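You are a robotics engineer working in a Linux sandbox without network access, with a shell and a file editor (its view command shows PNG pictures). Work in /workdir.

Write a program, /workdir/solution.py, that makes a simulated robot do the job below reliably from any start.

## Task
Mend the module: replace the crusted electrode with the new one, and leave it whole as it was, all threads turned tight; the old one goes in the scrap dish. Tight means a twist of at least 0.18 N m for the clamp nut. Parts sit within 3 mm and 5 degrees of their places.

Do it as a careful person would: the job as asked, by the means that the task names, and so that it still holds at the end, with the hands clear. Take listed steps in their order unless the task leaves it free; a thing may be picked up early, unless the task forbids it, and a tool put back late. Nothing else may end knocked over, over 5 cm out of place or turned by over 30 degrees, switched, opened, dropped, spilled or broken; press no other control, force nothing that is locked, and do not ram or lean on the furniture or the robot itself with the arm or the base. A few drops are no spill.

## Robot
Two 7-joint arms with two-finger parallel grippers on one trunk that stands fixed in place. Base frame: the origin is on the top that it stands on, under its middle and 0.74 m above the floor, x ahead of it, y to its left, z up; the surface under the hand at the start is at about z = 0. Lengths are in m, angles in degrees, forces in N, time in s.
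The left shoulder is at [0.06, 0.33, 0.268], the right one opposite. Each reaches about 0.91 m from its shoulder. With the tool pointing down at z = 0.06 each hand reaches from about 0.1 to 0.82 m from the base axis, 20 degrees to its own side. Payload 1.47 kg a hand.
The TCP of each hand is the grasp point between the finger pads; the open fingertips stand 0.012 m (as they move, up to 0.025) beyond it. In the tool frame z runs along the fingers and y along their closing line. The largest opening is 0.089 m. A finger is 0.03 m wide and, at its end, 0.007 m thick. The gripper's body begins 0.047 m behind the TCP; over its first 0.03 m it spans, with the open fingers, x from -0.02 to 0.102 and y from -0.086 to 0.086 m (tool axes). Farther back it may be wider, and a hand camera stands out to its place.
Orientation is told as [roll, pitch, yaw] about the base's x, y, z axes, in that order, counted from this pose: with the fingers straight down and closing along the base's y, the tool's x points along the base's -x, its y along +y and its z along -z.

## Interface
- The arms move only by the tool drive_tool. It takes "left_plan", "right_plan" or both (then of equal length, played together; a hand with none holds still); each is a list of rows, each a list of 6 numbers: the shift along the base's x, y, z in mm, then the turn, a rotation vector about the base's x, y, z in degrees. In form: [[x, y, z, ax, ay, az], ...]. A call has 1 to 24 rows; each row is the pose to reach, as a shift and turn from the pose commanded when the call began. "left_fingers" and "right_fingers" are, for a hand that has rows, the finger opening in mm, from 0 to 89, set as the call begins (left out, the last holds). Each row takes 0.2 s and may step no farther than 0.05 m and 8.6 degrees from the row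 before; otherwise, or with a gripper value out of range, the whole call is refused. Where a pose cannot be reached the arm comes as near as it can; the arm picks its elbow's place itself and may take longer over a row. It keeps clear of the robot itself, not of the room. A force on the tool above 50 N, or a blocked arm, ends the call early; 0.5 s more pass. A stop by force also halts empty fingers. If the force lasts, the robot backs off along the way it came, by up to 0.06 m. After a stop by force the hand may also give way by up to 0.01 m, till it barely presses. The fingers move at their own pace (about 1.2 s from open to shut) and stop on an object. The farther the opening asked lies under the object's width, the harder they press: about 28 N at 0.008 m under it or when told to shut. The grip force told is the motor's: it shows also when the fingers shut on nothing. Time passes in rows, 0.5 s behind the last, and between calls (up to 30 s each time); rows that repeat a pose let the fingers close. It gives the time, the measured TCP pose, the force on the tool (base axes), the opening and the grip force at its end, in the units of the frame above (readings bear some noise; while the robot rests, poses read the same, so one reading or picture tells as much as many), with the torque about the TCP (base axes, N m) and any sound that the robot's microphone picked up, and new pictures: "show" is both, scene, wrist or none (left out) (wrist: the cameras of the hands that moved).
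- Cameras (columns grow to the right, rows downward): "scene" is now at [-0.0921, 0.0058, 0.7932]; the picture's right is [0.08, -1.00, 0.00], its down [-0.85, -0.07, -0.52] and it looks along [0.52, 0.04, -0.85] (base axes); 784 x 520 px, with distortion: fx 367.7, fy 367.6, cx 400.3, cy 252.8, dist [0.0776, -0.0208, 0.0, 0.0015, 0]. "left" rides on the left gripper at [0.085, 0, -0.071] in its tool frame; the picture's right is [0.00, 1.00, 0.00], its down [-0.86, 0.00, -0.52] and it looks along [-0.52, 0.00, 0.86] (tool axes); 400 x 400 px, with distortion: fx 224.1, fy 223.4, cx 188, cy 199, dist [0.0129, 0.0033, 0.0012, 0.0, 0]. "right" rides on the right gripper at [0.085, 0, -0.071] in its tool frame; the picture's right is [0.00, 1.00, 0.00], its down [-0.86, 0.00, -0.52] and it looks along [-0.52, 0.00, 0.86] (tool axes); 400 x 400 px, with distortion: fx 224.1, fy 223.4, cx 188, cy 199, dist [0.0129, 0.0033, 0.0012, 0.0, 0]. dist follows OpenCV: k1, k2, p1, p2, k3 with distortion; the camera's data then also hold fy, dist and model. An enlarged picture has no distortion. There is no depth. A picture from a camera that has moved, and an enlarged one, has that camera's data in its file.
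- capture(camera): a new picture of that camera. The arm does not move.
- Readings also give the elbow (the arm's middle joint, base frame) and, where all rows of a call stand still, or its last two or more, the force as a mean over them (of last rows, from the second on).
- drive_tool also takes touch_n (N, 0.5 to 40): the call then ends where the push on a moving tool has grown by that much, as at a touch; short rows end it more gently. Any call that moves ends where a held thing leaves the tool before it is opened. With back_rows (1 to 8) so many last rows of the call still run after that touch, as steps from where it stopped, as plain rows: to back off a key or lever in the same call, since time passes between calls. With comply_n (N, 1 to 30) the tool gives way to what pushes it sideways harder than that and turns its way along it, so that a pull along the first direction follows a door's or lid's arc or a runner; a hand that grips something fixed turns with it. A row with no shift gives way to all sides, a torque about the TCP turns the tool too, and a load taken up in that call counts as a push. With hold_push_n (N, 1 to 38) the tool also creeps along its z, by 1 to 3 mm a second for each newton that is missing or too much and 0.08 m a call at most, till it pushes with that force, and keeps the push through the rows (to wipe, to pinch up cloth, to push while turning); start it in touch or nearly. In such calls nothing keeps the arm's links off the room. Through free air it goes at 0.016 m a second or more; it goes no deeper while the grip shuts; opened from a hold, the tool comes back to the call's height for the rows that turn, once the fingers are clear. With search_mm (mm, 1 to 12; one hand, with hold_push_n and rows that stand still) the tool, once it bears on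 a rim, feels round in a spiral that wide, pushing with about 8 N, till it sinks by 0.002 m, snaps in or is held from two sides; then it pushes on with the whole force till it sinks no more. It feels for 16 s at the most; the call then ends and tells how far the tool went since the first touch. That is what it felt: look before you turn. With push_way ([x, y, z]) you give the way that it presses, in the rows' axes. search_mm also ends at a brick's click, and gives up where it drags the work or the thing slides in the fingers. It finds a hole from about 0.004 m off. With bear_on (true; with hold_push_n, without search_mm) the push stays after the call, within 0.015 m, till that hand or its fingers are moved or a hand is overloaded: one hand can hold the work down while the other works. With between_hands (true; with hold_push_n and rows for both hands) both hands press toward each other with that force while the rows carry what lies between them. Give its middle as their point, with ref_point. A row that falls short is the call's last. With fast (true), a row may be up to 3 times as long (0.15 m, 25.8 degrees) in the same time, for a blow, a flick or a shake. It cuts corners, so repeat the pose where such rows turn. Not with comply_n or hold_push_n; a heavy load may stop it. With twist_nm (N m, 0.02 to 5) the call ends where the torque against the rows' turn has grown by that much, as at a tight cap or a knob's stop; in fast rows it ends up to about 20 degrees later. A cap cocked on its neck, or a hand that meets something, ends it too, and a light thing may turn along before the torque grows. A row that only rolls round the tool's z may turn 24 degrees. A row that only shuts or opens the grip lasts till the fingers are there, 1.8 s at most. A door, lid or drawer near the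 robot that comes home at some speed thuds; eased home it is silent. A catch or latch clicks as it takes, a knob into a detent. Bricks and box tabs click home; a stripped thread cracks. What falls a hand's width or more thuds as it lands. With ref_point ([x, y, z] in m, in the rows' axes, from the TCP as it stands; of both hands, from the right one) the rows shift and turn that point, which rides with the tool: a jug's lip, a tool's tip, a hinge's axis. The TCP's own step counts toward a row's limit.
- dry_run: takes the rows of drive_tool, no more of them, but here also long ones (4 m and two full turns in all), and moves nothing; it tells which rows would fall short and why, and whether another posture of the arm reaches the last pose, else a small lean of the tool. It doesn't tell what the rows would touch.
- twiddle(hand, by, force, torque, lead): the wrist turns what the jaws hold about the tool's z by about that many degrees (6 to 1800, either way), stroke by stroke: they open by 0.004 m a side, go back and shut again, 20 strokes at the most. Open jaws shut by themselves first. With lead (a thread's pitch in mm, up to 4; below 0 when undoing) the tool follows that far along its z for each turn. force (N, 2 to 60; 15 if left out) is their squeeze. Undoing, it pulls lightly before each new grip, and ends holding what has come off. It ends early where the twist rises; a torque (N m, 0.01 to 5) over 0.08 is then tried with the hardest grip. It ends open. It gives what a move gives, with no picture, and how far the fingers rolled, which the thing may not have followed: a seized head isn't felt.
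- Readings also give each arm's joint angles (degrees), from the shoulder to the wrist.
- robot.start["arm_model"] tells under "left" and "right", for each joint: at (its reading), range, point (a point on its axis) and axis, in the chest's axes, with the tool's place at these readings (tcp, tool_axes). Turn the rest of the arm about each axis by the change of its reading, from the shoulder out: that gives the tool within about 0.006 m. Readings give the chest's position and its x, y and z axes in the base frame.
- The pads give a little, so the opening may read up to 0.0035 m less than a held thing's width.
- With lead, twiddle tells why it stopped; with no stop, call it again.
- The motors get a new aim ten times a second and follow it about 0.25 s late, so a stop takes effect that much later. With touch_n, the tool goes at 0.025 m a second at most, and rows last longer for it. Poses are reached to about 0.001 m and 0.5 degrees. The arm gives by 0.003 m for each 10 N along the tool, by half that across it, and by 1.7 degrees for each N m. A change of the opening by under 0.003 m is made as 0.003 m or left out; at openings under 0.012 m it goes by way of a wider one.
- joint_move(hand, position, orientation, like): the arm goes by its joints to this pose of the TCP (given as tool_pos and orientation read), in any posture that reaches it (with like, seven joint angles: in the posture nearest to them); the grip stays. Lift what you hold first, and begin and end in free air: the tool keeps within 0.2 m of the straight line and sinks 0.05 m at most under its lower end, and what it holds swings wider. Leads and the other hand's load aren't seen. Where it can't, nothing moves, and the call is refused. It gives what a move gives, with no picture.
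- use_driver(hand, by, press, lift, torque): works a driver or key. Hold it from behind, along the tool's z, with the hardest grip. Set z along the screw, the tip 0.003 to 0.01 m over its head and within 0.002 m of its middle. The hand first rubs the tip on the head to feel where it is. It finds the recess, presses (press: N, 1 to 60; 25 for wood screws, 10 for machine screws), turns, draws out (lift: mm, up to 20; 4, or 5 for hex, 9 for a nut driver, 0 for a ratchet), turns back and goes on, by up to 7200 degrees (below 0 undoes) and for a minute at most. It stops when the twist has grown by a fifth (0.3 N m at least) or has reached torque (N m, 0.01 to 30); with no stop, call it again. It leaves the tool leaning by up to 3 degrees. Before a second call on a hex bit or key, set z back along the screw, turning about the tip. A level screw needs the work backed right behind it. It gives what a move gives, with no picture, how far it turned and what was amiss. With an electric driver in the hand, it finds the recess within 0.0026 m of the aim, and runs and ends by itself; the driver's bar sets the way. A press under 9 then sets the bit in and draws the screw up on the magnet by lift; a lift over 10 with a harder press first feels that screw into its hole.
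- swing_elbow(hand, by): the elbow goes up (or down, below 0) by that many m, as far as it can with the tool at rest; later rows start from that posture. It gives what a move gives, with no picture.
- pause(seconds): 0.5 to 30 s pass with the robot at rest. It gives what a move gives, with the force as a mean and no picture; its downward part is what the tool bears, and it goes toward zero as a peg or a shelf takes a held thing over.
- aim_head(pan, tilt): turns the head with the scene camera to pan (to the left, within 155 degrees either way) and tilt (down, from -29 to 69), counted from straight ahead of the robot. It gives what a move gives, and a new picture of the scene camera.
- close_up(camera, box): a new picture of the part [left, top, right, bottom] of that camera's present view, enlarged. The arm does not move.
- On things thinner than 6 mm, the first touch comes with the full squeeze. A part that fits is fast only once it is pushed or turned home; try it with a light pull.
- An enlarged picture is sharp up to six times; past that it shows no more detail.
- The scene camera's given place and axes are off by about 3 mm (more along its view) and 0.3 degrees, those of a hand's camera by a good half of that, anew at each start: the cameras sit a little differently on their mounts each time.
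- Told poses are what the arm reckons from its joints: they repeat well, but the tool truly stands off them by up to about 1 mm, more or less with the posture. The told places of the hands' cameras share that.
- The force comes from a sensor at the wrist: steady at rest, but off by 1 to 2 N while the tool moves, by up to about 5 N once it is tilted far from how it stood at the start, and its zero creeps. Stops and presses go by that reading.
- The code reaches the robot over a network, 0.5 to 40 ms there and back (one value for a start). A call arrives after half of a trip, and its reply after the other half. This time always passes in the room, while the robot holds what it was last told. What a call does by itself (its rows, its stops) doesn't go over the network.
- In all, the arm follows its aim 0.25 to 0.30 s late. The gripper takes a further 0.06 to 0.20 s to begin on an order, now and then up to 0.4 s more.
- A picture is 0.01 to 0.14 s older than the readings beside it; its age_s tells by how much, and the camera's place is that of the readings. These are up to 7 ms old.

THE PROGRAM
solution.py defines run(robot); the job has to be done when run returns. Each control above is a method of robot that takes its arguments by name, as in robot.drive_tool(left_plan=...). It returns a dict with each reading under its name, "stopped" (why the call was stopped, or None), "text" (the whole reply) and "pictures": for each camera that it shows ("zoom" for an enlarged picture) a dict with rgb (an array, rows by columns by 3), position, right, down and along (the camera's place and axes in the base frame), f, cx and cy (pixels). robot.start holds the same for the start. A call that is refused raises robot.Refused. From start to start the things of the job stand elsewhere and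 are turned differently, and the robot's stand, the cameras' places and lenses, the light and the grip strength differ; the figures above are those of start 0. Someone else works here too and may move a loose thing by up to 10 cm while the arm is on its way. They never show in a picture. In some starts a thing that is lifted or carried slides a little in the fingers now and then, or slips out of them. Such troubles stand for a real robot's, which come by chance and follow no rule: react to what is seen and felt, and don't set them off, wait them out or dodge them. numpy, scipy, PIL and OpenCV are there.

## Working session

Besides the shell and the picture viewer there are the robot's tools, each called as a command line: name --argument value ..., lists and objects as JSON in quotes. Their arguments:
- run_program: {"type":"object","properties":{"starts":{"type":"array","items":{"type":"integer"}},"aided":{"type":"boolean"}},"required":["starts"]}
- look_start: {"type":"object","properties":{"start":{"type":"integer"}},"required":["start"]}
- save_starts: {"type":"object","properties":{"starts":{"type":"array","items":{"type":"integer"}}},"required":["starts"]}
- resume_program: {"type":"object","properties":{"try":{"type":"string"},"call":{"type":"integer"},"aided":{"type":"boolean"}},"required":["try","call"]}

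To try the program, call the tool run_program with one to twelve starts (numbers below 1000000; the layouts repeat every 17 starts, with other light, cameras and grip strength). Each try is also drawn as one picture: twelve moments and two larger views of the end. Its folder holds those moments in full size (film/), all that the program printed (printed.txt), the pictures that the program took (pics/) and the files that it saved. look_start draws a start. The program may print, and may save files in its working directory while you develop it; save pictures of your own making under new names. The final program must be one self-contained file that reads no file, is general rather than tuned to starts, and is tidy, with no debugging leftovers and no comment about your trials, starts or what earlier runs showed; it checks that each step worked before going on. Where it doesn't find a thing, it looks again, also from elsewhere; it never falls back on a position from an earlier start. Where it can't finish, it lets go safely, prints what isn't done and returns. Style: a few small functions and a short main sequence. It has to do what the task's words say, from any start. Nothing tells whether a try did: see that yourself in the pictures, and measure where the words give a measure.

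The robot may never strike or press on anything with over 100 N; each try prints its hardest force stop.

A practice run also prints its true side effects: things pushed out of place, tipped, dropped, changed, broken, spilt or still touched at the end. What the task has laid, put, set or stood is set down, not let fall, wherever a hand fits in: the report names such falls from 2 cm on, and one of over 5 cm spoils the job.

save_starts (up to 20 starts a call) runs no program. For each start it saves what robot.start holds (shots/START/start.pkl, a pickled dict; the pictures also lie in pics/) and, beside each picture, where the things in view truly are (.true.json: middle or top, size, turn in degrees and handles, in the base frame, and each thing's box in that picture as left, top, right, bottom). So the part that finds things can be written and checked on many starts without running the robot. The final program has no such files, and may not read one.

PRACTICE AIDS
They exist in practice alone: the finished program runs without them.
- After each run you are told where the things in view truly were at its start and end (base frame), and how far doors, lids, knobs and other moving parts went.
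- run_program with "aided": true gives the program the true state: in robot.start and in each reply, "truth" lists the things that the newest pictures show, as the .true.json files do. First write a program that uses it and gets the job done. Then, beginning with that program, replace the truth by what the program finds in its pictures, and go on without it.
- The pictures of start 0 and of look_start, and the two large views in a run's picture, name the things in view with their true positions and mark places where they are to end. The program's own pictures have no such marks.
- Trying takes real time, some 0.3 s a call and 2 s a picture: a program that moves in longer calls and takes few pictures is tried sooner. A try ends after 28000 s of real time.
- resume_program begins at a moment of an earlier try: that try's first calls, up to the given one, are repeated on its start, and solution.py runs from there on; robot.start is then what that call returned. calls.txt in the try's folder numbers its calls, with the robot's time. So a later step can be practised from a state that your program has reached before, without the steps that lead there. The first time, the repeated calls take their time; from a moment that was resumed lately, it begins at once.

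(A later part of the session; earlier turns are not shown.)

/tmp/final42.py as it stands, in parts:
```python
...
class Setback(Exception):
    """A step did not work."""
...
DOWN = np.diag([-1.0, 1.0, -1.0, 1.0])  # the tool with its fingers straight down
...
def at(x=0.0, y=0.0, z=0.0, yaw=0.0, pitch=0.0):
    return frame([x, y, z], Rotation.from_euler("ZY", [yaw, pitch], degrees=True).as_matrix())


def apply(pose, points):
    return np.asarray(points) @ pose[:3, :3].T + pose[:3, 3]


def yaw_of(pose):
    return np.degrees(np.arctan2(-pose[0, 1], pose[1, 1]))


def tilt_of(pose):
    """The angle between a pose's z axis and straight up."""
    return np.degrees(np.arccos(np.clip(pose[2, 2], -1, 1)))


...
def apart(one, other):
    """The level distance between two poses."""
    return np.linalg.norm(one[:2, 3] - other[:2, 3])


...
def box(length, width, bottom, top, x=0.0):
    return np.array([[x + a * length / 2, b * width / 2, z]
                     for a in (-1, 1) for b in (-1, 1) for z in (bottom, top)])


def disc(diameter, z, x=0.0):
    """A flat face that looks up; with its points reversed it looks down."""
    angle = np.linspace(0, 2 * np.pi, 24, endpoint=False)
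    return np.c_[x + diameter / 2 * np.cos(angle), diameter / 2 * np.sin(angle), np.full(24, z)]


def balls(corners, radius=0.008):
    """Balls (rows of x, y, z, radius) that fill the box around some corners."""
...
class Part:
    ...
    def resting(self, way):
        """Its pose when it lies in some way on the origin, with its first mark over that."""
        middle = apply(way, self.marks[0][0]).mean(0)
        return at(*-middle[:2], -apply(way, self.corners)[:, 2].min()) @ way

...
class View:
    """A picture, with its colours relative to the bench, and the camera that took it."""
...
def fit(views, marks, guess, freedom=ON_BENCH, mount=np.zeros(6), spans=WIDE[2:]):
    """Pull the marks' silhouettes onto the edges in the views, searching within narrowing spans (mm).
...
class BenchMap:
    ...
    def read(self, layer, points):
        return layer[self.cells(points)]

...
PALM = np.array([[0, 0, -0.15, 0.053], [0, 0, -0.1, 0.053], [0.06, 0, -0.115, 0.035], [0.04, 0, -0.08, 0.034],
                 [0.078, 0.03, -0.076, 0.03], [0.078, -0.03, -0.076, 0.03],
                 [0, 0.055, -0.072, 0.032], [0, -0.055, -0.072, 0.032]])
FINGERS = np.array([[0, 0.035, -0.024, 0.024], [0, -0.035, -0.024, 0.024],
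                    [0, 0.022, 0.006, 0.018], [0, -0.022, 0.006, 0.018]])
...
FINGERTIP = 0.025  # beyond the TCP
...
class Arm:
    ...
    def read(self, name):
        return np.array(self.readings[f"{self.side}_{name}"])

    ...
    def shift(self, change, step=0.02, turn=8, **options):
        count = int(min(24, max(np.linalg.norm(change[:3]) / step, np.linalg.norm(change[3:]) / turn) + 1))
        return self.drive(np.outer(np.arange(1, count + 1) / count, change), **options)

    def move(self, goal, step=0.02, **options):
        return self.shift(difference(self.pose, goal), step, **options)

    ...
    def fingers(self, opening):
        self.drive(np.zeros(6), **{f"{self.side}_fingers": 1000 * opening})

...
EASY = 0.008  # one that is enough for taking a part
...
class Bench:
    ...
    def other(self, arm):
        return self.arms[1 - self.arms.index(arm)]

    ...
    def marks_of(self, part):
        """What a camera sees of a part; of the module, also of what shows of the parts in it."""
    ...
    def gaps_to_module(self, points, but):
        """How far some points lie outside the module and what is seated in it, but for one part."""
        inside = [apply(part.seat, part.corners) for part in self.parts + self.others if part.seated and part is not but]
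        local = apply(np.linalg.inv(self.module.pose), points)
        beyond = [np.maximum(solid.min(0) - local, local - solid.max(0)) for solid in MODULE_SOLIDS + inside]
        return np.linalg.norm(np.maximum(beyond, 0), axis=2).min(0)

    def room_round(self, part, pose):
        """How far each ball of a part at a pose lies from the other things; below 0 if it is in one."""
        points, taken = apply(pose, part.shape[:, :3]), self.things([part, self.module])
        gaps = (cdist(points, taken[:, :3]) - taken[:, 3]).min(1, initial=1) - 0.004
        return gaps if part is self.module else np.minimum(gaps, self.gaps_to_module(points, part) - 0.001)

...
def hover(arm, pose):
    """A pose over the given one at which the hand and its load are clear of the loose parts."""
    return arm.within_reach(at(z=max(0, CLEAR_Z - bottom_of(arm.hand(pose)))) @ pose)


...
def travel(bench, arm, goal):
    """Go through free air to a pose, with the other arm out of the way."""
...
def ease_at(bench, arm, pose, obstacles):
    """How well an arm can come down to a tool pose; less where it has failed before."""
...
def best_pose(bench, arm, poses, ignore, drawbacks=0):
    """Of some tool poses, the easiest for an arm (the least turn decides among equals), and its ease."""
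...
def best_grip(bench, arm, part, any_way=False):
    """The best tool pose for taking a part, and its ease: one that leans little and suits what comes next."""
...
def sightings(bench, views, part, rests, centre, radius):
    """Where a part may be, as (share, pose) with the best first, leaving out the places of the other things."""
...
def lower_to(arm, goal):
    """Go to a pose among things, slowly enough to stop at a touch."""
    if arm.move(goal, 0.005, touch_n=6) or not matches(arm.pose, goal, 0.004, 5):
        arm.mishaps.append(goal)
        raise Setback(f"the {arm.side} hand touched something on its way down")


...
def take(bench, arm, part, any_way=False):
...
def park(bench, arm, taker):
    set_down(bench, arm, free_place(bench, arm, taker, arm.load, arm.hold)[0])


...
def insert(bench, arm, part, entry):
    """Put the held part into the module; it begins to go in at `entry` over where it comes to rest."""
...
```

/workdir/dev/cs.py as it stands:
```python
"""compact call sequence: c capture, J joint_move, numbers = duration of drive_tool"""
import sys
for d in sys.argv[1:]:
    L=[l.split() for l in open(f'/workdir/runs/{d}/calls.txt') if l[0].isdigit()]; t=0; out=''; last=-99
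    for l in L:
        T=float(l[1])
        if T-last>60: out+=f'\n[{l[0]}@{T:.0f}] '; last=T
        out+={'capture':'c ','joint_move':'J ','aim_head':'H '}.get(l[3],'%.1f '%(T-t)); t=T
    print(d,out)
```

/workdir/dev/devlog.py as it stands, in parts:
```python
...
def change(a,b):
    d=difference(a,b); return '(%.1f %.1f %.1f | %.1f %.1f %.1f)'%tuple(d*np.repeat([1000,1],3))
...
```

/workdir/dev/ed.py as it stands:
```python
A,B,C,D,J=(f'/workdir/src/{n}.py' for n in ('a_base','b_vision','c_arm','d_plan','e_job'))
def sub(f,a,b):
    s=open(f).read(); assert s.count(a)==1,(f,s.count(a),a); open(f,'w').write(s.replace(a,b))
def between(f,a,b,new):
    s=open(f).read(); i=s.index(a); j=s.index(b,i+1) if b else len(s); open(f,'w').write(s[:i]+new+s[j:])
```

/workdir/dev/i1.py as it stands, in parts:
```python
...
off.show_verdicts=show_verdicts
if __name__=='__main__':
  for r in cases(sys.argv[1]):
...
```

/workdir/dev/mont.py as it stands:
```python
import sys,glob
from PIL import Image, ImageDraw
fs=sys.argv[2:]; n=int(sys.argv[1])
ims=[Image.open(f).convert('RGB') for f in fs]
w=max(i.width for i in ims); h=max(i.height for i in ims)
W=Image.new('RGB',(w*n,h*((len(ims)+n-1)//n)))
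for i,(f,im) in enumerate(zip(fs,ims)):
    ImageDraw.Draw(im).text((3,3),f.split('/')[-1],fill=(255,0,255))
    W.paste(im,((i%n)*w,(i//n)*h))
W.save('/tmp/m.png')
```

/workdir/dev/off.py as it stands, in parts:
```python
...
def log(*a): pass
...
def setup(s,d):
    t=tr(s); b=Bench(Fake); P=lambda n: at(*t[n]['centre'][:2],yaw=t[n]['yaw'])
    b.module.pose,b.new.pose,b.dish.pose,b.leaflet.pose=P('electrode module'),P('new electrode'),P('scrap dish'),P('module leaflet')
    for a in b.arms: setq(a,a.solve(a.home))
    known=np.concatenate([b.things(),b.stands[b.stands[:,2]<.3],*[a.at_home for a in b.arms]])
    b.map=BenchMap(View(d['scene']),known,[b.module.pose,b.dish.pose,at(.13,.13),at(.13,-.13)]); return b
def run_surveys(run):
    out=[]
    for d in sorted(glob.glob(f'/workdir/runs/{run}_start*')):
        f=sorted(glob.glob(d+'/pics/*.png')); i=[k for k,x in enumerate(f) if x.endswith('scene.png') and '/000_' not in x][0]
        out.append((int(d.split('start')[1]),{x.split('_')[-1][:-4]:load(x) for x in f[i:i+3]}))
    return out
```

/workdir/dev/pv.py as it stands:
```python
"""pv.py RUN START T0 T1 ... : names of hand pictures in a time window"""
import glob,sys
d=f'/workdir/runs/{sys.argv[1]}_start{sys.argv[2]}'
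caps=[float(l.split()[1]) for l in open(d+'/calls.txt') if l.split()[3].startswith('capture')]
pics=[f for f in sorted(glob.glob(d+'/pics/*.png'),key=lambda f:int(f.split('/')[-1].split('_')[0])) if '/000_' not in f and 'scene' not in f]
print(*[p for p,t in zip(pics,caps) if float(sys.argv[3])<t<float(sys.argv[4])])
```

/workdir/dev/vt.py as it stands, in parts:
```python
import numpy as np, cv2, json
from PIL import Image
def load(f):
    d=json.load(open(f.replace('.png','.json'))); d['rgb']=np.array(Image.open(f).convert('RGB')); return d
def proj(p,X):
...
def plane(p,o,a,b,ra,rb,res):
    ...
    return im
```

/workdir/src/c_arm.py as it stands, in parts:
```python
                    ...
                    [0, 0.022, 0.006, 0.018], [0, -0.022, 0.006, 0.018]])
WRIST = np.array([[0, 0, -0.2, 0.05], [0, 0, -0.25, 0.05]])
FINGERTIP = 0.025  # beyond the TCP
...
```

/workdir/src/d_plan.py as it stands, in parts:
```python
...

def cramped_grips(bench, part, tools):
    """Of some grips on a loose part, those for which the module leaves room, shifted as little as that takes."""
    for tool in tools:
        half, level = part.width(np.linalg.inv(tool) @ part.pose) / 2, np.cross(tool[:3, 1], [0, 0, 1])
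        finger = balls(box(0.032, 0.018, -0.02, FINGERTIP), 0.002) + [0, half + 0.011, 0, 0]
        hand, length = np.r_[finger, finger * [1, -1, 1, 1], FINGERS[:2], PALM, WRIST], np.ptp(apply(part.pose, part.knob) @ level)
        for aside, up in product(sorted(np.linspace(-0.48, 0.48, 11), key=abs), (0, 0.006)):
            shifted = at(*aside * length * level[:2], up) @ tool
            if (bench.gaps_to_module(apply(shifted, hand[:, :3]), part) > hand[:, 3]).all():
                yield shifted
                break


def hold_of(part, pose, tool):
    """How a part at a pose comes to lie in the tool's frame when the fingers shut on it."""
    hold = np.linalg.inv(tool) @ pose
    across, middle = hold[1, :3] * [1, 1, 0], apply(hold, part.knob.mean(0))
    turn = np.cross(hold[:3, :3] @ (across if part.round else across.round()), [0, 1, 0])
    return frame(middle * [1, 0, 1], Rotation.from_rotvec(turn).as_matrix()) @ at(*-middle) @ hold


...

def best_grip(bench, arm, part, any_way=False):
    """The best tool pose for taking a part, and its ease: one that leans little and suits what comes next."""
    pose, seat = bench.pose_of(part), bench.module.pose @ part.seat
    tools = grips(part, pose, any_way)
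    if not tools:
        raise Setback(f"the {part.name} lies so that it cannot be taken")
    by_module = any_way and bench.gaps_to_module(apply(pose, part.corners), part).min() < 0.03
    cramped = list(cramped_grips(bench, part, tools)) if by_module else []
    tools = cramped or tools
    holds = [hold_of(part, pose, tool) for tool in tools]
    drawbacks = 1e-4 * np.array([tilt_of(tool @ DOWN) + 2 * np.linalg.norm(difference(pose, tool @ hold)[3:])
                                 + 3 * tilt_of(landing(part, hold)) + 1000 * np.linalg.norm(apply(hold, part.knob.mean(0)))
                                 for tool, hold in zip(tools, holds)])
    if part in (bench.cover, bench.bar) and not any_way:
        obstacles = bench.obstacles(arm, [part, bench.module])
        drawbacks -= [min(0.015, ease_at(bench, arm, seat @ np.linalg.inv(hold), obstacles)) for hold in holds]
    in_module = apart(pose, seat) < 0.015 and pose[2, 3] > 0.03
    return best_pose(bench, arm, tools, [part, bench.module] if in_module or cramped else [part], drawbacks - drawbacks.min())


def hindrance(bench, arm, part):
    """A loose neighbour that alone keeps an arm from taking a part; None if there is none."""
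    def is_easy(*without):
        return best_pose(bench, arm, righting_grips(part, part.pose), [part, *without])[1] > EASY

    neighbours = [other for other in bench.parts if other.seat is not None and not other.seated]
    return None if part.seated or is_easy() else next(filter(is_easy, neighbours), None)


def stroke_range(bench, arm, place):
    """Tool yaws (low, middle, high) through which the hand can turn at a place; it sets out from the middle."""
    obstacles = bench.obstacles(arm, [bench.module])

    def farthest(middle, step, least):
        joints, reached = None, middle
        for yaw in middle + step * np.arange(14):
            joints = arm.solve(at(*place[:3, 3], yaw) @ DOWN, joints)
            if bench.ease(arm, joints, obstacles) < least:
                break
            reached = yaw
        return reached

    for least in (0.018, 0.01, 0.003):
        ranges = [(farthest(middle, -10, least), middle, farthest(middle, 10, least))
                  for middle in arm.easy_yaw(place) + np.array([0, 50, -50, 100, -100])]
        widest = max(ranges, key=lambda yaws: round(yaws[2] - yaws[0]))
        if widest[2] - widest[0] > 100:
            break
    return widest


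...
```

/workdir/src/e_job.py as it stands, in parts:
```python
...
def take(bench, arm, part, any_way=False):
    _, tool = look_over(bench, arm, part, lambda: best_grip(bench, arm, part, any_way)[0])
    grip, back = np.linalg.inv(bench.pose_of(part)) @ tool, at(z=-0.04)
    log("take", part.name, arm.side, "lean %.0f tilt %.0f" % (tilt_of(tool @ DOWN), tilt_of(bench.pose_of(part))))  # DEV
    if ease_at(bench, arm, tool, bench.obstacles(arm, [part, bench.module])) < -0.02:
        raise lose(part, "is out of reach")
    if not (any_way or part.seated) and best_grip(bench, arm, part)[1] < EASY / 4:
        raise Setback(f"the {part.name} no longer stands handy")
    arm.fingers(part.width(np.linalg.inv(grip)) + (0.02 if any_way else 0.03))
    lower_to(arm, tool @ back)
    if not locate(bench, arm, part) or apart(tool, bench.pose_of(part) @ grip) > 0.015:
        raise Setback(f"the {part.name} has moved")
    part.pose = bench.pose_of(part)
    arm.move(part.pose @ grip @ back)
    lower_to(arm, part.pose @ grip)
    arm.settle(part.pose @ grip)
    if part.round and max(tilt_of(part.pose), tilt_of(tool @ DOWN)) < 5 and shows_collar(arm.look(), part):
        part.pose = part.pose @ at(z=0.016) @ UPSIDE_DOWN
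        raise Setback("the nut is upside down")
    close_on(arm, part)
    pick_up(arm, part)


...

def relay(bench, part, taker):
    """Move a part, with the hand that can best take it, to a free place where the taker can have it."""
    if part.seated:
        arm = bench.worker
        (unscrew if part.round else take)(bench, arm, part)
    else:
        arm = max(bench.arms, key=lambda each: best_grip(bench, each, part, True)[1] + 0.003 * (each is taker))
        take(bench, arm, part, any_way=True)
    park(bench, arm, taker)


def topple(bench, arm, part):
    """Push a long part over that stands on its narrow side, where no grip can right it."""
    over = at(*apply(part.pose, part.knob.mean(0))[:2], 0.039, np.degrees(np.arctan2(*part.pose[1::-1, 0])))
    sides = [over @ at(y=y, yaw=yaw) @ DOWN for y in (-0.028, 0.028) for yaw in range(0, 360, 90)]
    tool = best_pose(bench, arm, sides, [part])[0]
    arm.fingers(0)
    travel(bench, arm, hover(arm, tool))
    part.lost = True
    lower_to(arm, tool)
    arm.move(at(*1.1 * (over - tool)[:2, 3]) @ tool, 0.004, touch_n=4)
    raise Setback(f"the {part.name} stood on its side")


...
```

View /tmp/m.png

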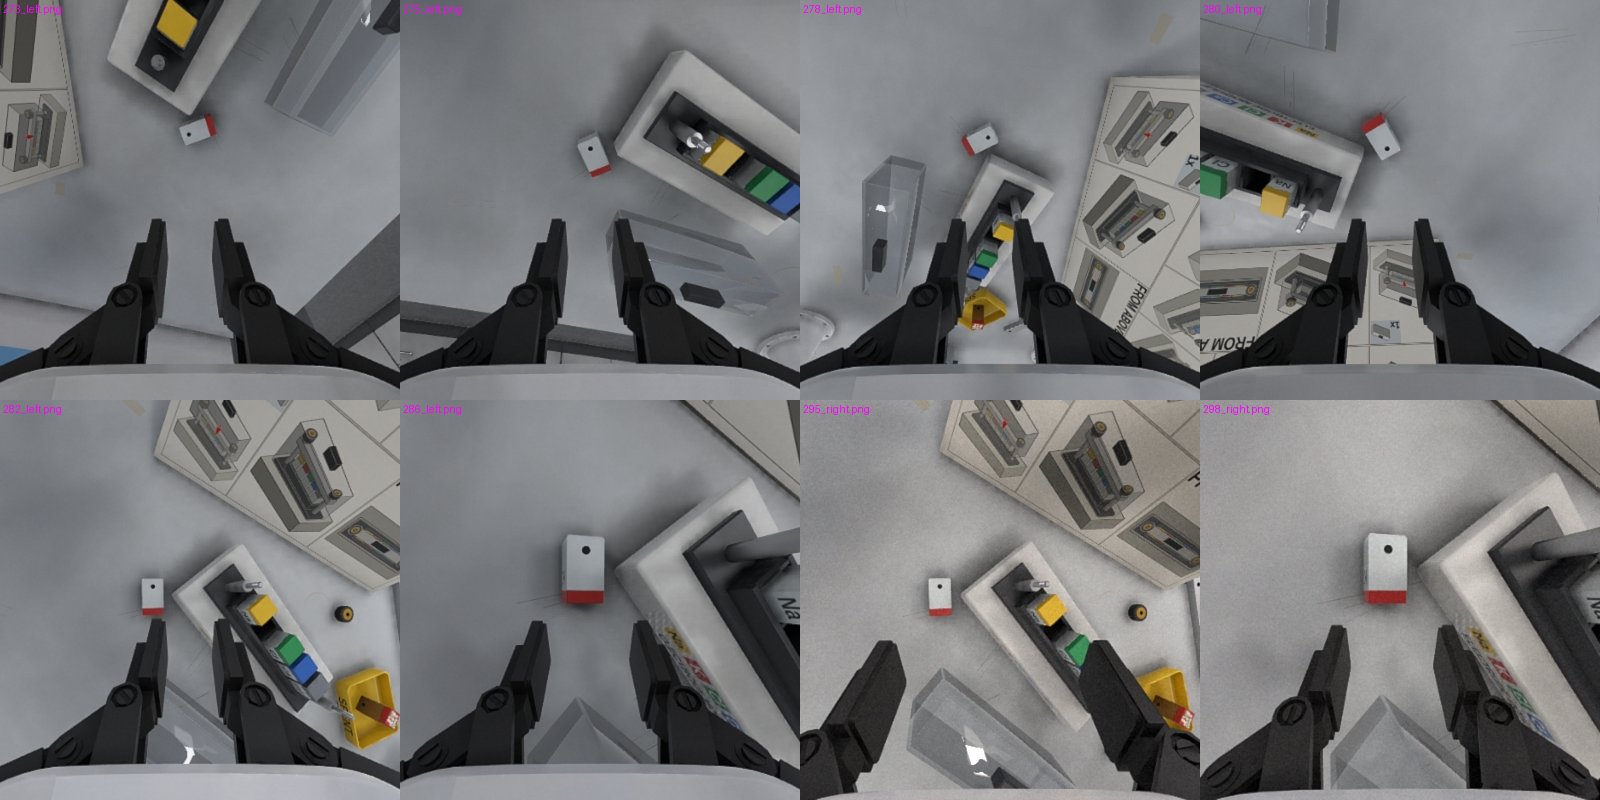

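```bash
cd /workdir/dev && cat data.py; cat > k2.py <<'E'
from off import *
import json
d='/workdir/runs/042_start663/pics/'
s,S=[x for x in run_surveys('042') if x[0]==663][0] if False else (663,None)
f=sorted(glob.glob(d+'*.png'),key=lambda f:int(f.split('/')[-1].split('_')[0])); i=[k for k,x in enumerate(f) if x.endswith('scene.png') and '/000_' not in x][0]
S={x.split('_')[-1][:-4]:load(x) for x in f[i:i+3]}
b=setup(663,S); b.worker=b.arms[0]
b.module.pose=at(.478,-.038,0,167)
for p,(x,y,yaw) in zip((b.cover,*b.nuts,b.bar,b.old),((.459,.112,175),(.261,.03,0),(.36,-.17,0),(.221,-.23,140),(.224,-.075,0))): p.seated=False; p.pose=at(x,y,0,yaw)
V=[View(load(d+n+'_left.png')) for n in ('273','275','278','280','282','286')]
hits=sightings(b,V,b.new,[b.new.resting(w) for w in b.new.ways],[.625,.006,0],.05)
pose,sh,_=fit(V,b.new.marks,hits[0][1]); print(pose,sh); b.new.pose=pose
mp,sh,_=fit(V,b.marks_of(b.module),b.module.pose); print(mp[:3,3],yaw_of(mp),sh)
pickle.dump((S,pose),open('/tmp/k2.pkl','wb'))
print('part corners in module frame\n',apply(np.linalg.inv(b.module.pose)@pose,b.new.marks[1][0]))
for a in b.arms:
    T,e=best_grip(b,a,b.new,True); print(a.side,e,'lean',tilt_of(T@DOWN)); print(np.linalg.inv(b.module.pose)@T)
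    half=.013
    for sgn in (1,-1):
        finger=balls(box(0.03,0.007,-0.02,FINGERTIP),0.0005)+[0,sgn*(half+.01+.0035),0,0]
        print([round(1000*b.gaps_to_module(apply(T@at(z=-k),finger[:,:3]),b.new).min(),1) for k in (0,.01,.02,.03,.04)])
for n in ('282_left','286_left','298_right'):
    print(n,json.load(open(d+n+'.json')))
E
python3 k2.py
```

```text
import glob,pickle,json,numpy as np
from vt import load
def truth(layout):
    t={}
    for s in (layout,layout+17):
        for f in glob.glob(f'/workdir/shots/{s}/pics/*.true.json'):
            for x in json.load(open(f))['things']:
                if 'centre' in x: t.setdefault(x['name'],x)
    extra={4:(.189,.37,-36),9:(.18,.341,-168),10:(.01,-.149,4),11:(.25,.305,123),5:(.221,.503,-107),8:(.336,.394,-100),1:(.609,-.346,44),2:(.518,.438,-36)}
    if 'new electrode' not in t and layout in extra: e=extra[layout]; t['new electrode']=dict(centre=[e[0],e[1],.023],yaw=e[2])
    return t
def surveys():
    out=[]
    for f in sorted(glob.glob('/workdir/runs/009_start*/survey.pkl')):
        d=pickle.load(open(f,'rb')); out.append((int(f.split('start')[1].split('/')[0]),d))
    for f in sorted(glob.glob('/workdir/runs/014_start*/pics/00[1-9]_scene.png')):
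        out.append((int(f.split('start')[1].split('/')[0]),{'scene':load(f)}))
    return sorted(out,key=lambda x:x[0]%17)
[[ 0.    -0.781 -0.624  0.639]
 [-0.    -0.624  0.781 -0.013]
 [-1.     0.    -0.     0.011]
 [ 0.     0.     0.     1.   ]] [0.432 0.578 0.51  0.686 0.479 0.574]
[ 0.479 -0.04  -0.   ] 167.67374978581051 [0.193 0.737 0.485 0.157 0.629 0.104]
part corners in module frame
 [[-0.16  -0.071  0.022]
 [-0.124 -0.099  0.022]
 [-0.143 -0.05   0.022]
 [-0.107 -0.079  0.022]
 [-0.16  -0.071 -0.   ]
 [-0.124 -0.099 -0.   ]
 [-0.143 -0.05  -0.   ]
 [-0.107 -0.079 -0.   ]]
left -0.09436350445960756 lean 30.00000000009
[[-0.679  0.621 -0.392 -0.105]
 [ 0.538  0.784  0.31  -0.097]
 [ 0.5    0.    -0.866  0.036]
 [ 0.     0.     0.     1.   ]]
[np.float64(3.6), np.float64(6.7), np.float64(9.8), np.float64(13.2), np.float64(19.8)]
[np.float64(48.9), np.float64(50.5), np.float64(52.5), np.float64(55.0), np.float64(58.8)]
right -0.09430551234591039 lean 30.00000000009
[[-0.679  0.621 -0.392 -0.105]
 [ 0.538  0.784  0.31  -0.097]
 [ 0.5    0.    -0.866  0.036]
 [ 0.     0.     0.     1.   ]]
[np.float64(3.6), np.float64(6.7), np.float64(9.8), np.float64(13.2), np.float64(19.8)]
[np.float64(48.9), np.float64(50.5), np.float64(52.5), np.float64(55.0), np.float64(58.8)]
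282_left {'position': [0.6486, 0.0219, 0.3035], 'right': [-0.7503, -0.6085, 0.2584], 'down': [-0.6263, 0.7795, 0.0166], 'along': [-0.2115, -0.1493, -0.9659], 'f': 224.1, 'cx': 188.0, 'cy': 199.0, 'fy': 223.4, 'dist': [0.0129, 0.0033, 0.0012, 0.0, 0], 'model': 'radial', 'age_s': 0.039}
286_left {'position': [0.6423, 0.0427, 0.1672], 'right': [-0.7338, -0.6269, 0.2619], 'down': [-0.6456, 0.7635, 0.0187], 'along': [-0.2117, -0.1553, -0.9649], 'f': 224.1, 'cx': 188.0, 'cy': 199.0, 'fy': 223.4, 'dist': [0.0129, 0.0033, 0.0012, 0.0, 0], 'model': 'radial', 'age_s': 0.05}
298_right {'position': [0.6415, 0.043, 0.1687], 'right': [-0.7393, -0.6219, 0.2582], 'down': [-0.6382, 0.7694, 0.0257], 'along': [-0.2146, -0.1458, -0.9658], 'f': 224.1, 'cx': 188.0, 'cy': 199.0, 'fy': 223.4, 'dist': [0.0129, 0.0033, 0.0012, 0.0, 0], 'model': 'radial', 'age_s': 0.054}
```

View /workdir/runs/042_start668/film.png

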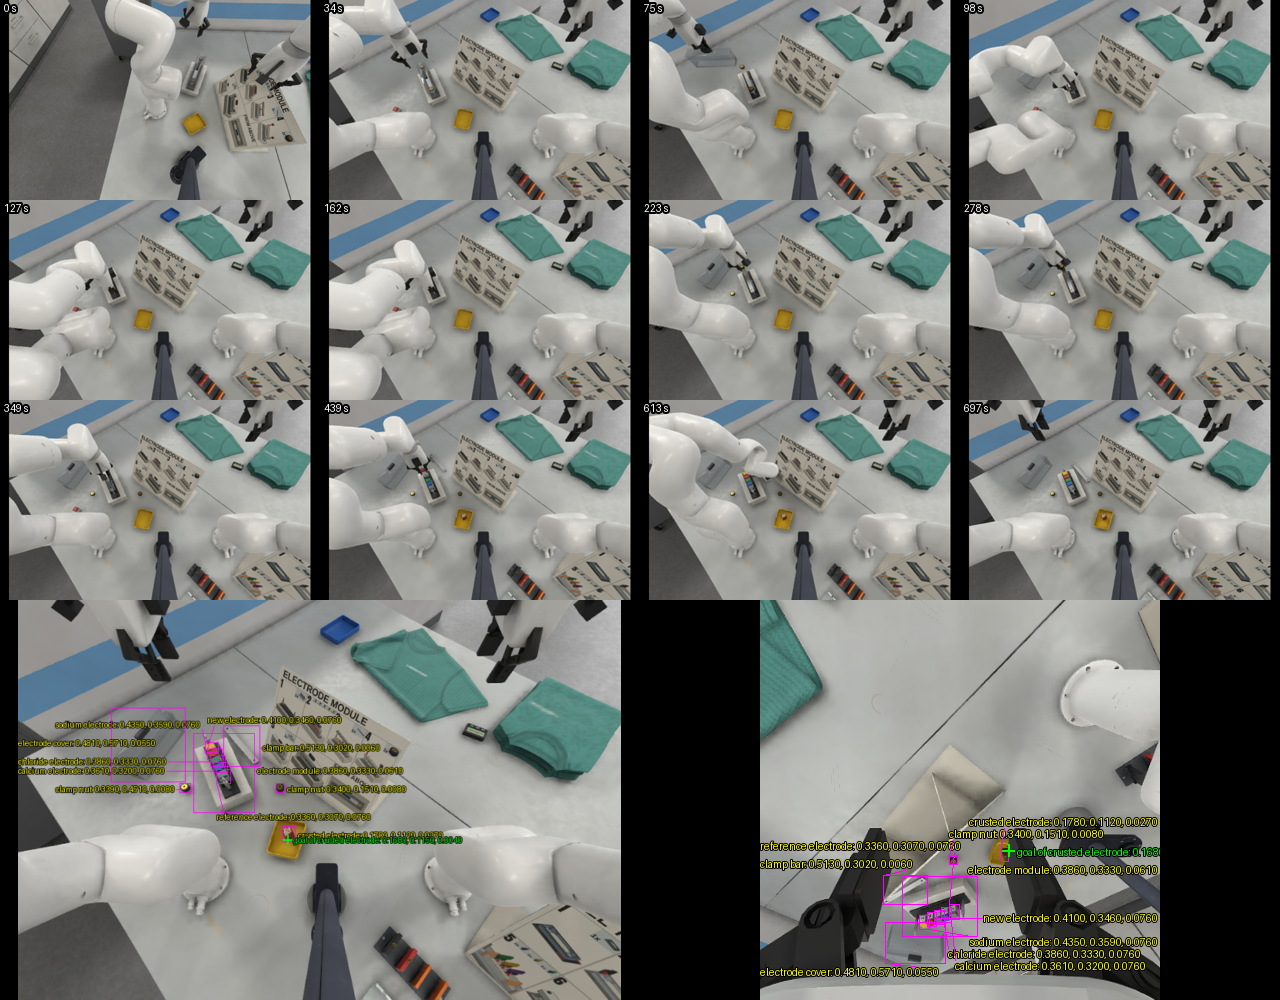

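```bash
cd /workdir && python3 dev/cs.py 042_start668 | tail -n 6
```

```text
[184@373] J c J c 1.4 3.0 c 0.8 2.2 1.9 c 2.0 4.0 4.1 3.8 c 2.6 1.2 2.2 1.1 1.4 2.4 J c J c J c J c 1.2 5.2 c 0.8 2.1 0.8 1.6 c 1.2 
[223@435] 4.4 4.1 c 2.0 0.8 2.3 c 3.6 1.1 1.4 1.5 J c J c J c 1.2 5.8 c 3.1 1.4 2.1 J c 3.2 6.0 1.2 1.3 2.0 J c 1.0 
[256@499] 6.0 1.2 1.3 2.0 J c 1.2 6.0 1.2 1.3 2.0 J c 1.1 5.9 c 0.8 1.3 1.5 1.4 2.2 J c 1.2 5.8 c 0.7 1.4 1.2 1.4 2.1 
[287@560] J J J c 1.6 5.9 c 0.8 1.4 1.2 1.3 2.2 J c 1.2 5.9 c 0.8 1.3 1.2 1.4 2.1 J J J c 1.2 6.3 c 0.8 2.3 1.2 1.5 
[320@622] 2.5 J J J J c 1.2 6.3 c 0.8 2.2 1.2 1.3 2.6 J J J J c 1.0 5.8 c 0.7 1.4 0.9 1.4 2.1 J c 3.1 6.6 c 
[352@682] 2.7 2.4 1.2 1.5 2.6 1.9 J J 
```

```bash
cd /workdir && python3 dev/mont.py 5 $(python3 dev/pv.py 042 668 462 700 | tr ' ' '\n' | head -20)
```

```text
(no output)
```

View /tmp/m.png

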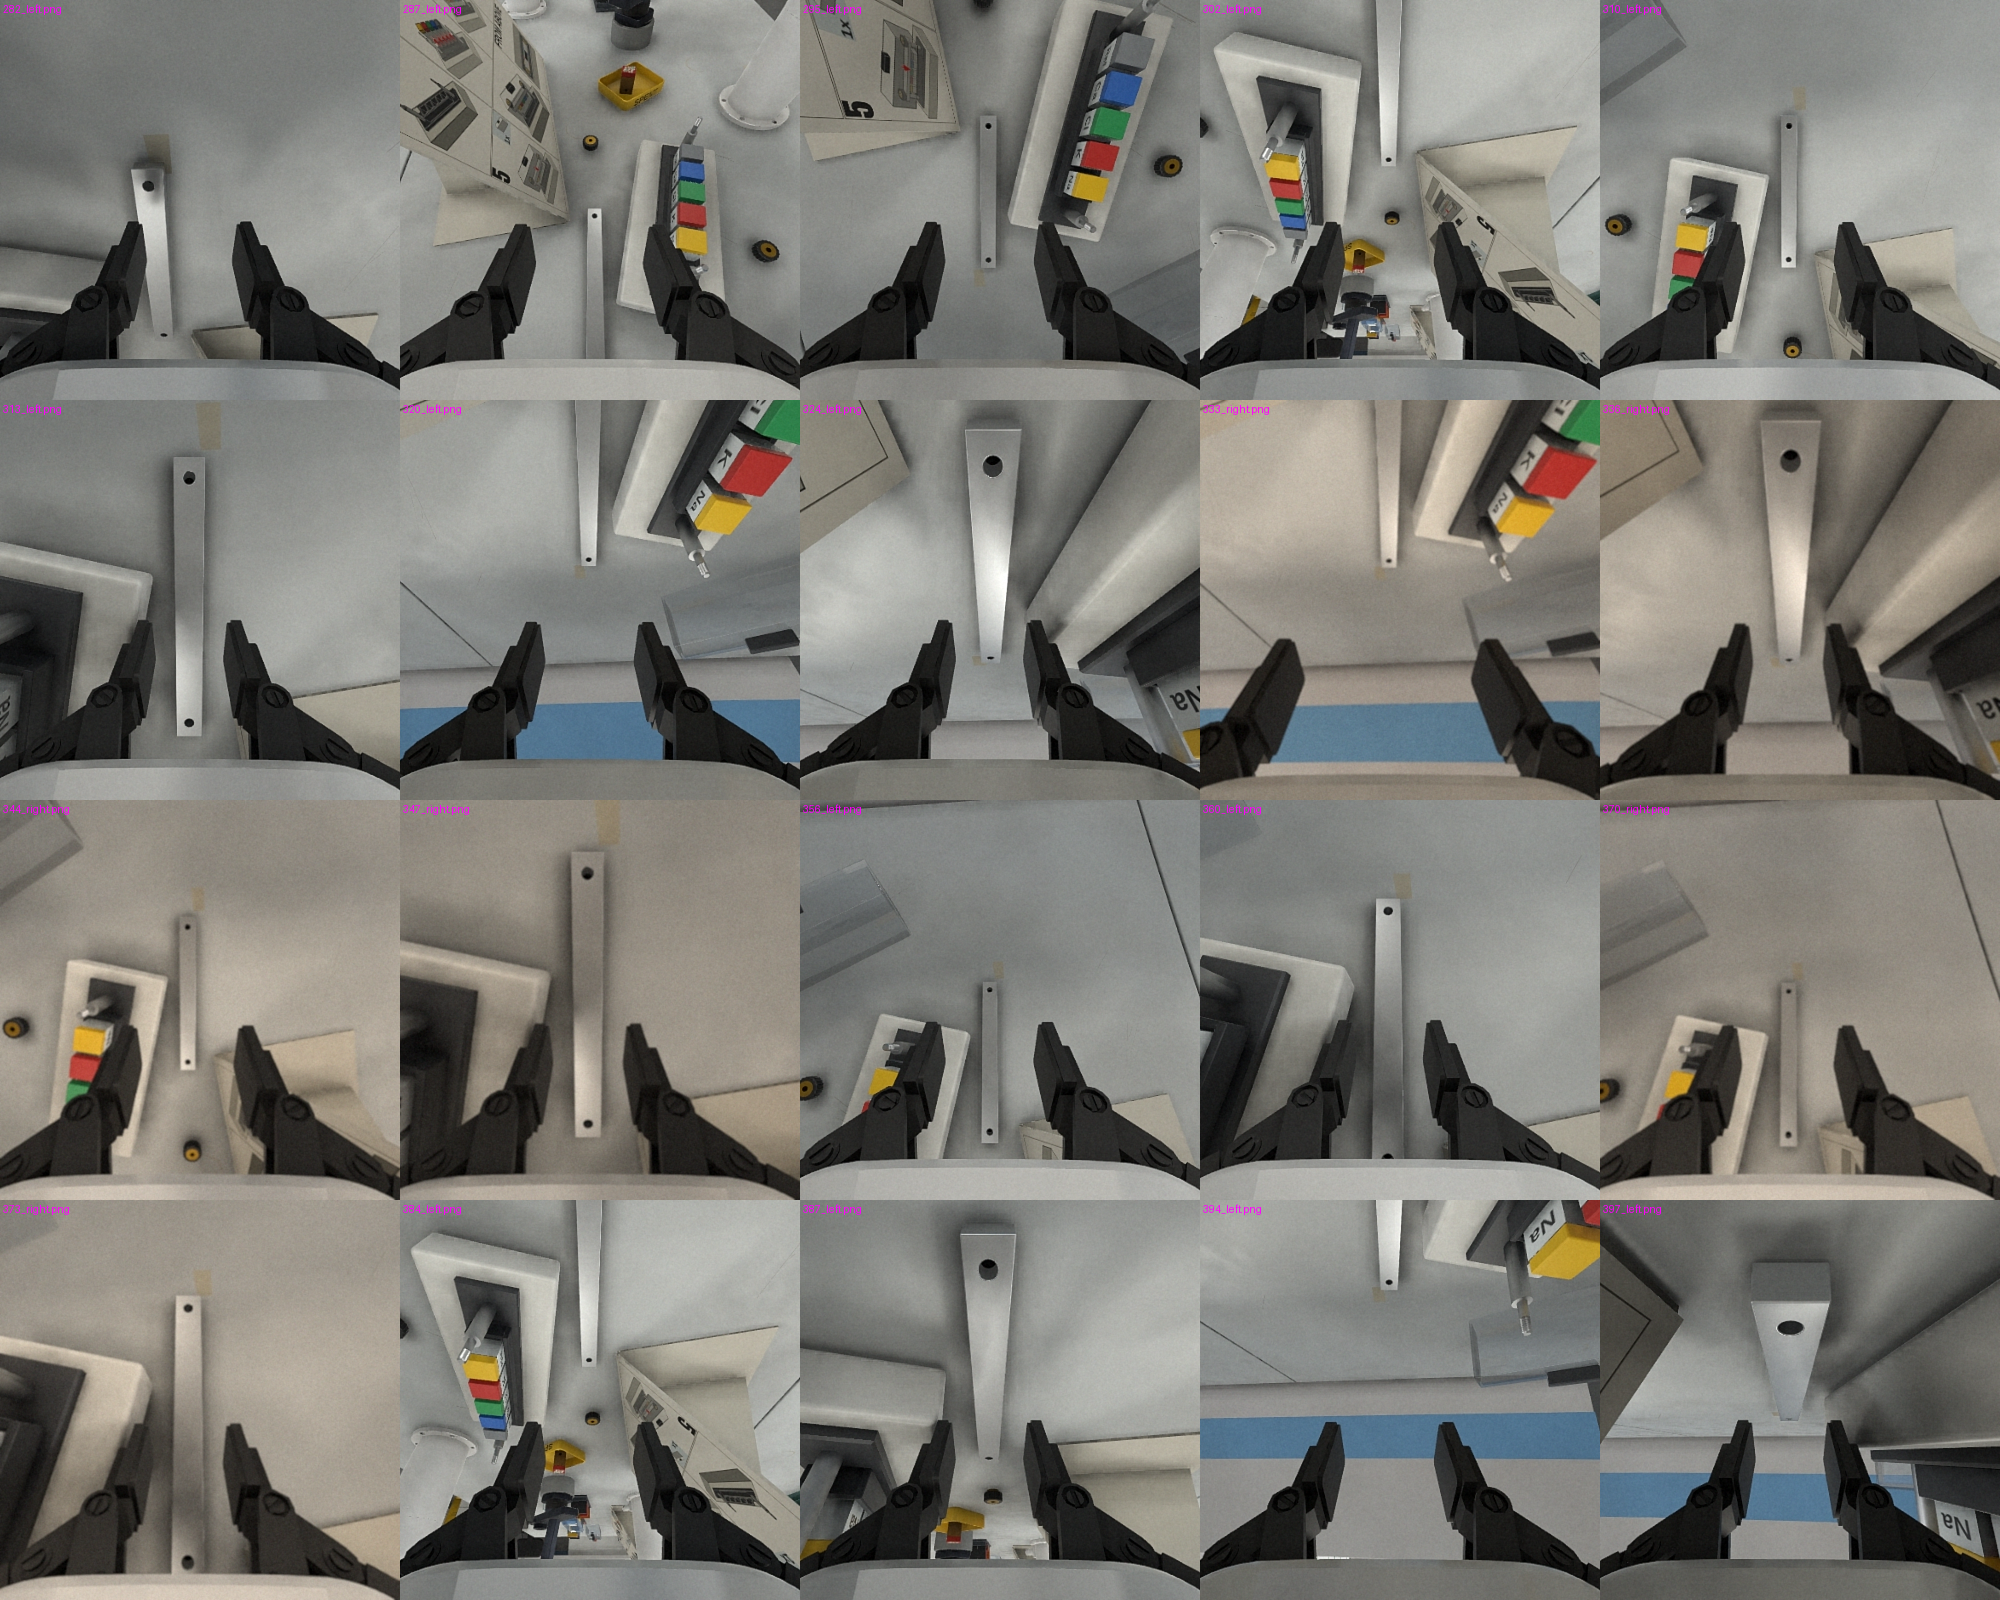

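```bash
cd /workdir && python3 - <<'E'
import sys; sys.path.insert(0,'dev')
from ed import *
between(D,"def cramped_grips","def hold_of",'''def passes_module(bench, part, tool, width):
    """Whether the hand can come in past the module to a tool pose, with its fingers round some width."""
    finger = np.r_[balls(box(0.032, 0.018, -0.02, FINGERTIP), 0.002) + [0, width / 2 + 0.011, 0, 0], KNUCKLE]
    hand = np.r_[finger, finger * [1, -1, 1, 1], PALM, WRIST]
    return all((bench.gaps_to_module(apply(tool @ at(z=z), hand[:, :3]), part) > hand[:, 3]).all() for z in (0, -0.04))


def cramped_grips(bench, part, tools):
    """Of some grips on a loose part, those for which the module leaves room, shifted as little as that takes."""
    for tool in tools:
        width, level = part.width(np.linalg.inv(tool) @ part.pose), np.cross(tool[:3, 1], [0, 0, 1])
        length = np.ptp(apply(part.pose, part.knob) @ level)
        for aside, up in product(sorted(np.linspace(-0.48, 0.48, 11), key=abs), (0, 0.006)):
            shifted = at(*aside * length * level[:2], up) @ tool
            if passes_module(bench, part, shifted, width):
                yield shifted
                break


''')
sub(C,"""WRIST = np""","""KNUCKLE = np.array([FINGERS[0], [0, 0.05, -0.044, 0.018]])
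WRIST = np""")
sub(D,"def best_grip(bench, arm, part, any_way=False):","def best_grip(bench, arm, part, any_way=False, without=()):")
sub(D,"apply(pose, part.corners), part).min() < 0.03","apply(pose, part.shape[:, :3]), part).min() < 0.05")
sub(D,"""    return best_pose(bench, arm, tools, [part, bench.module] if in_module or cramped else [part], drawbacks - drawbacks.min())
""","""    ignore = [part, *without, bench.module] if in_module or cramped else [part, *without]
    return best_pose(bench, arm, tools, ignore, drawbacks - drawbacks.min())
""")
between(D,"def hindrance","def stroke_range",'''def best_hand(bench, part, favourite, without=()):
    """The arm that can best take a loose part in any way, and the ease of that; less where a hand has failed."""
    eases = [best_grip(bench, arm, part, True, without)[1] - 0.003 * (arm is not favourite) for arm in bench.arms]
    points = apply(part.pose, part.shape[:, :3])[:, :2]
    failures = sum(cdist([tool[:2, 3]], points).min() < 0.03 for arm in bench.arms for tool in arm.mishaps)
    return bench.arms[np.argmax(eases)], max(eases) - 0.015 * failures


def hindrance(bench, arm, part):
    """A loose neighbour that alone keeps the hands from taking a part; None if there is none."""
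    def is_easy(*without):
        return best_hand(bench, part, arm, without)[1] > EASY / 2

    if part.seated or is_easy():
        return None
    loose = [other for other in (*bench.nuts, bench.new, bench.bar, bench.cover) if not other.seated and other is not part]
    return next((other for other in loose if apart(other.pose, part.pose) < 0.3 and is_easy(other)), None)


def way_out(bench, part):
    """The level shift that takes a part most freely away from what is around it."""
    def room(shift):
        poses = [at(*share * shift) @ part.pose for share in (0.2, 0.5, 1)]
        bare, inland = (bench.map.read(layer, poses[-1][:3, 3]) for layer in (bench.map.bare, bench.map.inland))
        return sum(min(bench.room_round(part, pose).min(), inland - 0.04) for pose in poses) + min(bare, 0.02)

    return max(disc(0.14, 0), key=room)


def best_touch(bench, part, way):
    """The ease, the arm and the tool pose for pressing the shut fingers on a part and drawing it some way."""
    points, top = apply(part.pose, part.shape[:, :3]), apply(part.pose, part.corners)[:, 2].max()
    spots = points[points[:, 2] > points[:, 2].max() - 0.006]
    tools = [at(*spot[:2], top, yaw) @ DOWN @ at(0.008, 0, -FINGERTIP)
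             for spot, yaw in product(spots[::len(spots) // 8 + 1], range(0, 360, 30))]
    options = [(-1, None, None)]
    for arm, tool in product(bench.arms, tools):
        obstacles, ends = bench.obstacles(arm, [part, bench.module]), (tool, at(*way) @ tool)
        if all(passes_module(bench, part, end, -0.016) for end in ends):
            ease = min(ease_at(bench, arm, end, obstacles) for end in ends)
            options.append((ease - 0.1 * apart(tool, at(*points.mean(0))), arm, tool))
    return max(options, key=lambda option: option[0])


''')
between(J,"def relay","def topple",'''def drag_out(bench, part):
    """Draw a part into the open with a fingertip, if there is room for that."""
    way = way_out(bench, part)
    ease, arm, tool = best_touch(bench, part, way)
    log("drag", part.name, "%.3f" % ease, arm and arm.side, way, part.pose[:3, 3].round(3))  # DEV
    if ease > -0.015:
        arm.fingers(0)
        travel(bench, arm, hover(arm, tool))
        part.lost = True
        lower_to(arm, at(z=0.008) @ tool)
        if arm.move(at(z=-0.012) @ tool, 0.002, touch_n=3):
            arm.shift([*way, 0, 0, 0], 0.004, hold_push_n=5)
            log("dragged", change(tool, arm.pose), arm.read("contact_force"))  # DEV
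            part.pose = at(*way) @ part.pose
        raise Setback(f"the {part.name} lay too cramped for a grip")


def relay(bench, part, taker):
    """Move a part, with the hand that can best take it, to a free place where the taker can have it."""
    if part.seated:
        arm = bench.worker
        (unscrew if part.round else take)(bench, arm, part)
    else:
        arm, ease = best_hand(bench, part, taker)
        log("relay", part.name, arm.side, "%.3f" % ease)  # DEV
        if ease < -0.015:
            drag_out(bench, part)
        take(bench, arm, part, any_way=True)
    park(bench, arm, taker)


''')
E
cd dev && cat > k3.py <<'E'
"""offline: the two failed situations"""
from off import *
def survey_of(run,s):
    d=f'/workdir/runs/{run}_start{s}/pics/'
    f=sorted(glob.glob(d+'*.png'),key=lambda f:int(f.split('/')[-1].split('_')[0])); i=[k for k,x in enumerate(f) if x.endswith('scene.png') and '/000_' not in x][0]
    return {x.split('_')[-1][:-4]:load(x) for x in f[i:i+3]}
def report(b,p):
    t=time.time(); n=hindrance(b,b.worker,p); t1=time.time(); a,e=best_hand(b,p,b.worker); T,_=best_grip(b,a,p,True); t2=time.time()
    w=way_out(b,p); ee,aa,TT=best_touch(b,p,w)
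    print(p.name,'| neighbour',n and n.name,'| hand',a.side,'%.3f'%e,'lean %.0f'%tilt_of(T@DOWN),(np.linalg.inv(p.pose)@T)[:3,3],'| drag',w,'%.3f'%ee,aa and aa.side,'| %.1f %.1f %.1f s'%(t1-t,t2-t1,time.time()-t2))
if __name__=='__main__':
    b=setup(663,survey_of('042',663)); b.worker=b.arms[0]; b.module.pose=at(.478,-.038,0,167)
    for p,(x,y,yaw) in zip((b.cover,*b.nuts,b.bar,b.old),((.459,.112,175),(.261,.03,0),(.36,-.17,0),(.221,-.23,140),(.224,-.075,0))): p.seated=False; p.pose=at(x,y,0,yaw)
    b.new.pose=pickle.load(open('/tmp/k2.pkl','rb'))[1]; report(b,b.new)
    b=setup(668,survey_of('042',668)); b.worker=b.arms[0]; b.module.pose=at(.386,.333,0,-152); b.new.seated=True
    for p,(x,y,yaw) in zip((b.cover,*b.nuts,b.bar,b.old),((.481,.571,160),(.34,.151,0),(.339,.451,0),(.513,.302,-140),(.178,.112,0))): p.seated=False; p.pose=at(x,y,0,yaw)
    report(b,b.bar)
E
python3 k3.py
```

```text
new electrode | neighbour cover | hand left -0.094 lean 30 [-0.025  0.     0.06 ] | drag [0.049 0.049 0.   ] 0.024 left | 1.7 1.2 1.0 s
bar | neighbour None | hand left 0.025 lean 0 [-0.058  0.     0.026] | drag [0.061 0.035 0.   ] 0.023 left | 0.4 0.6 0.9 s
```

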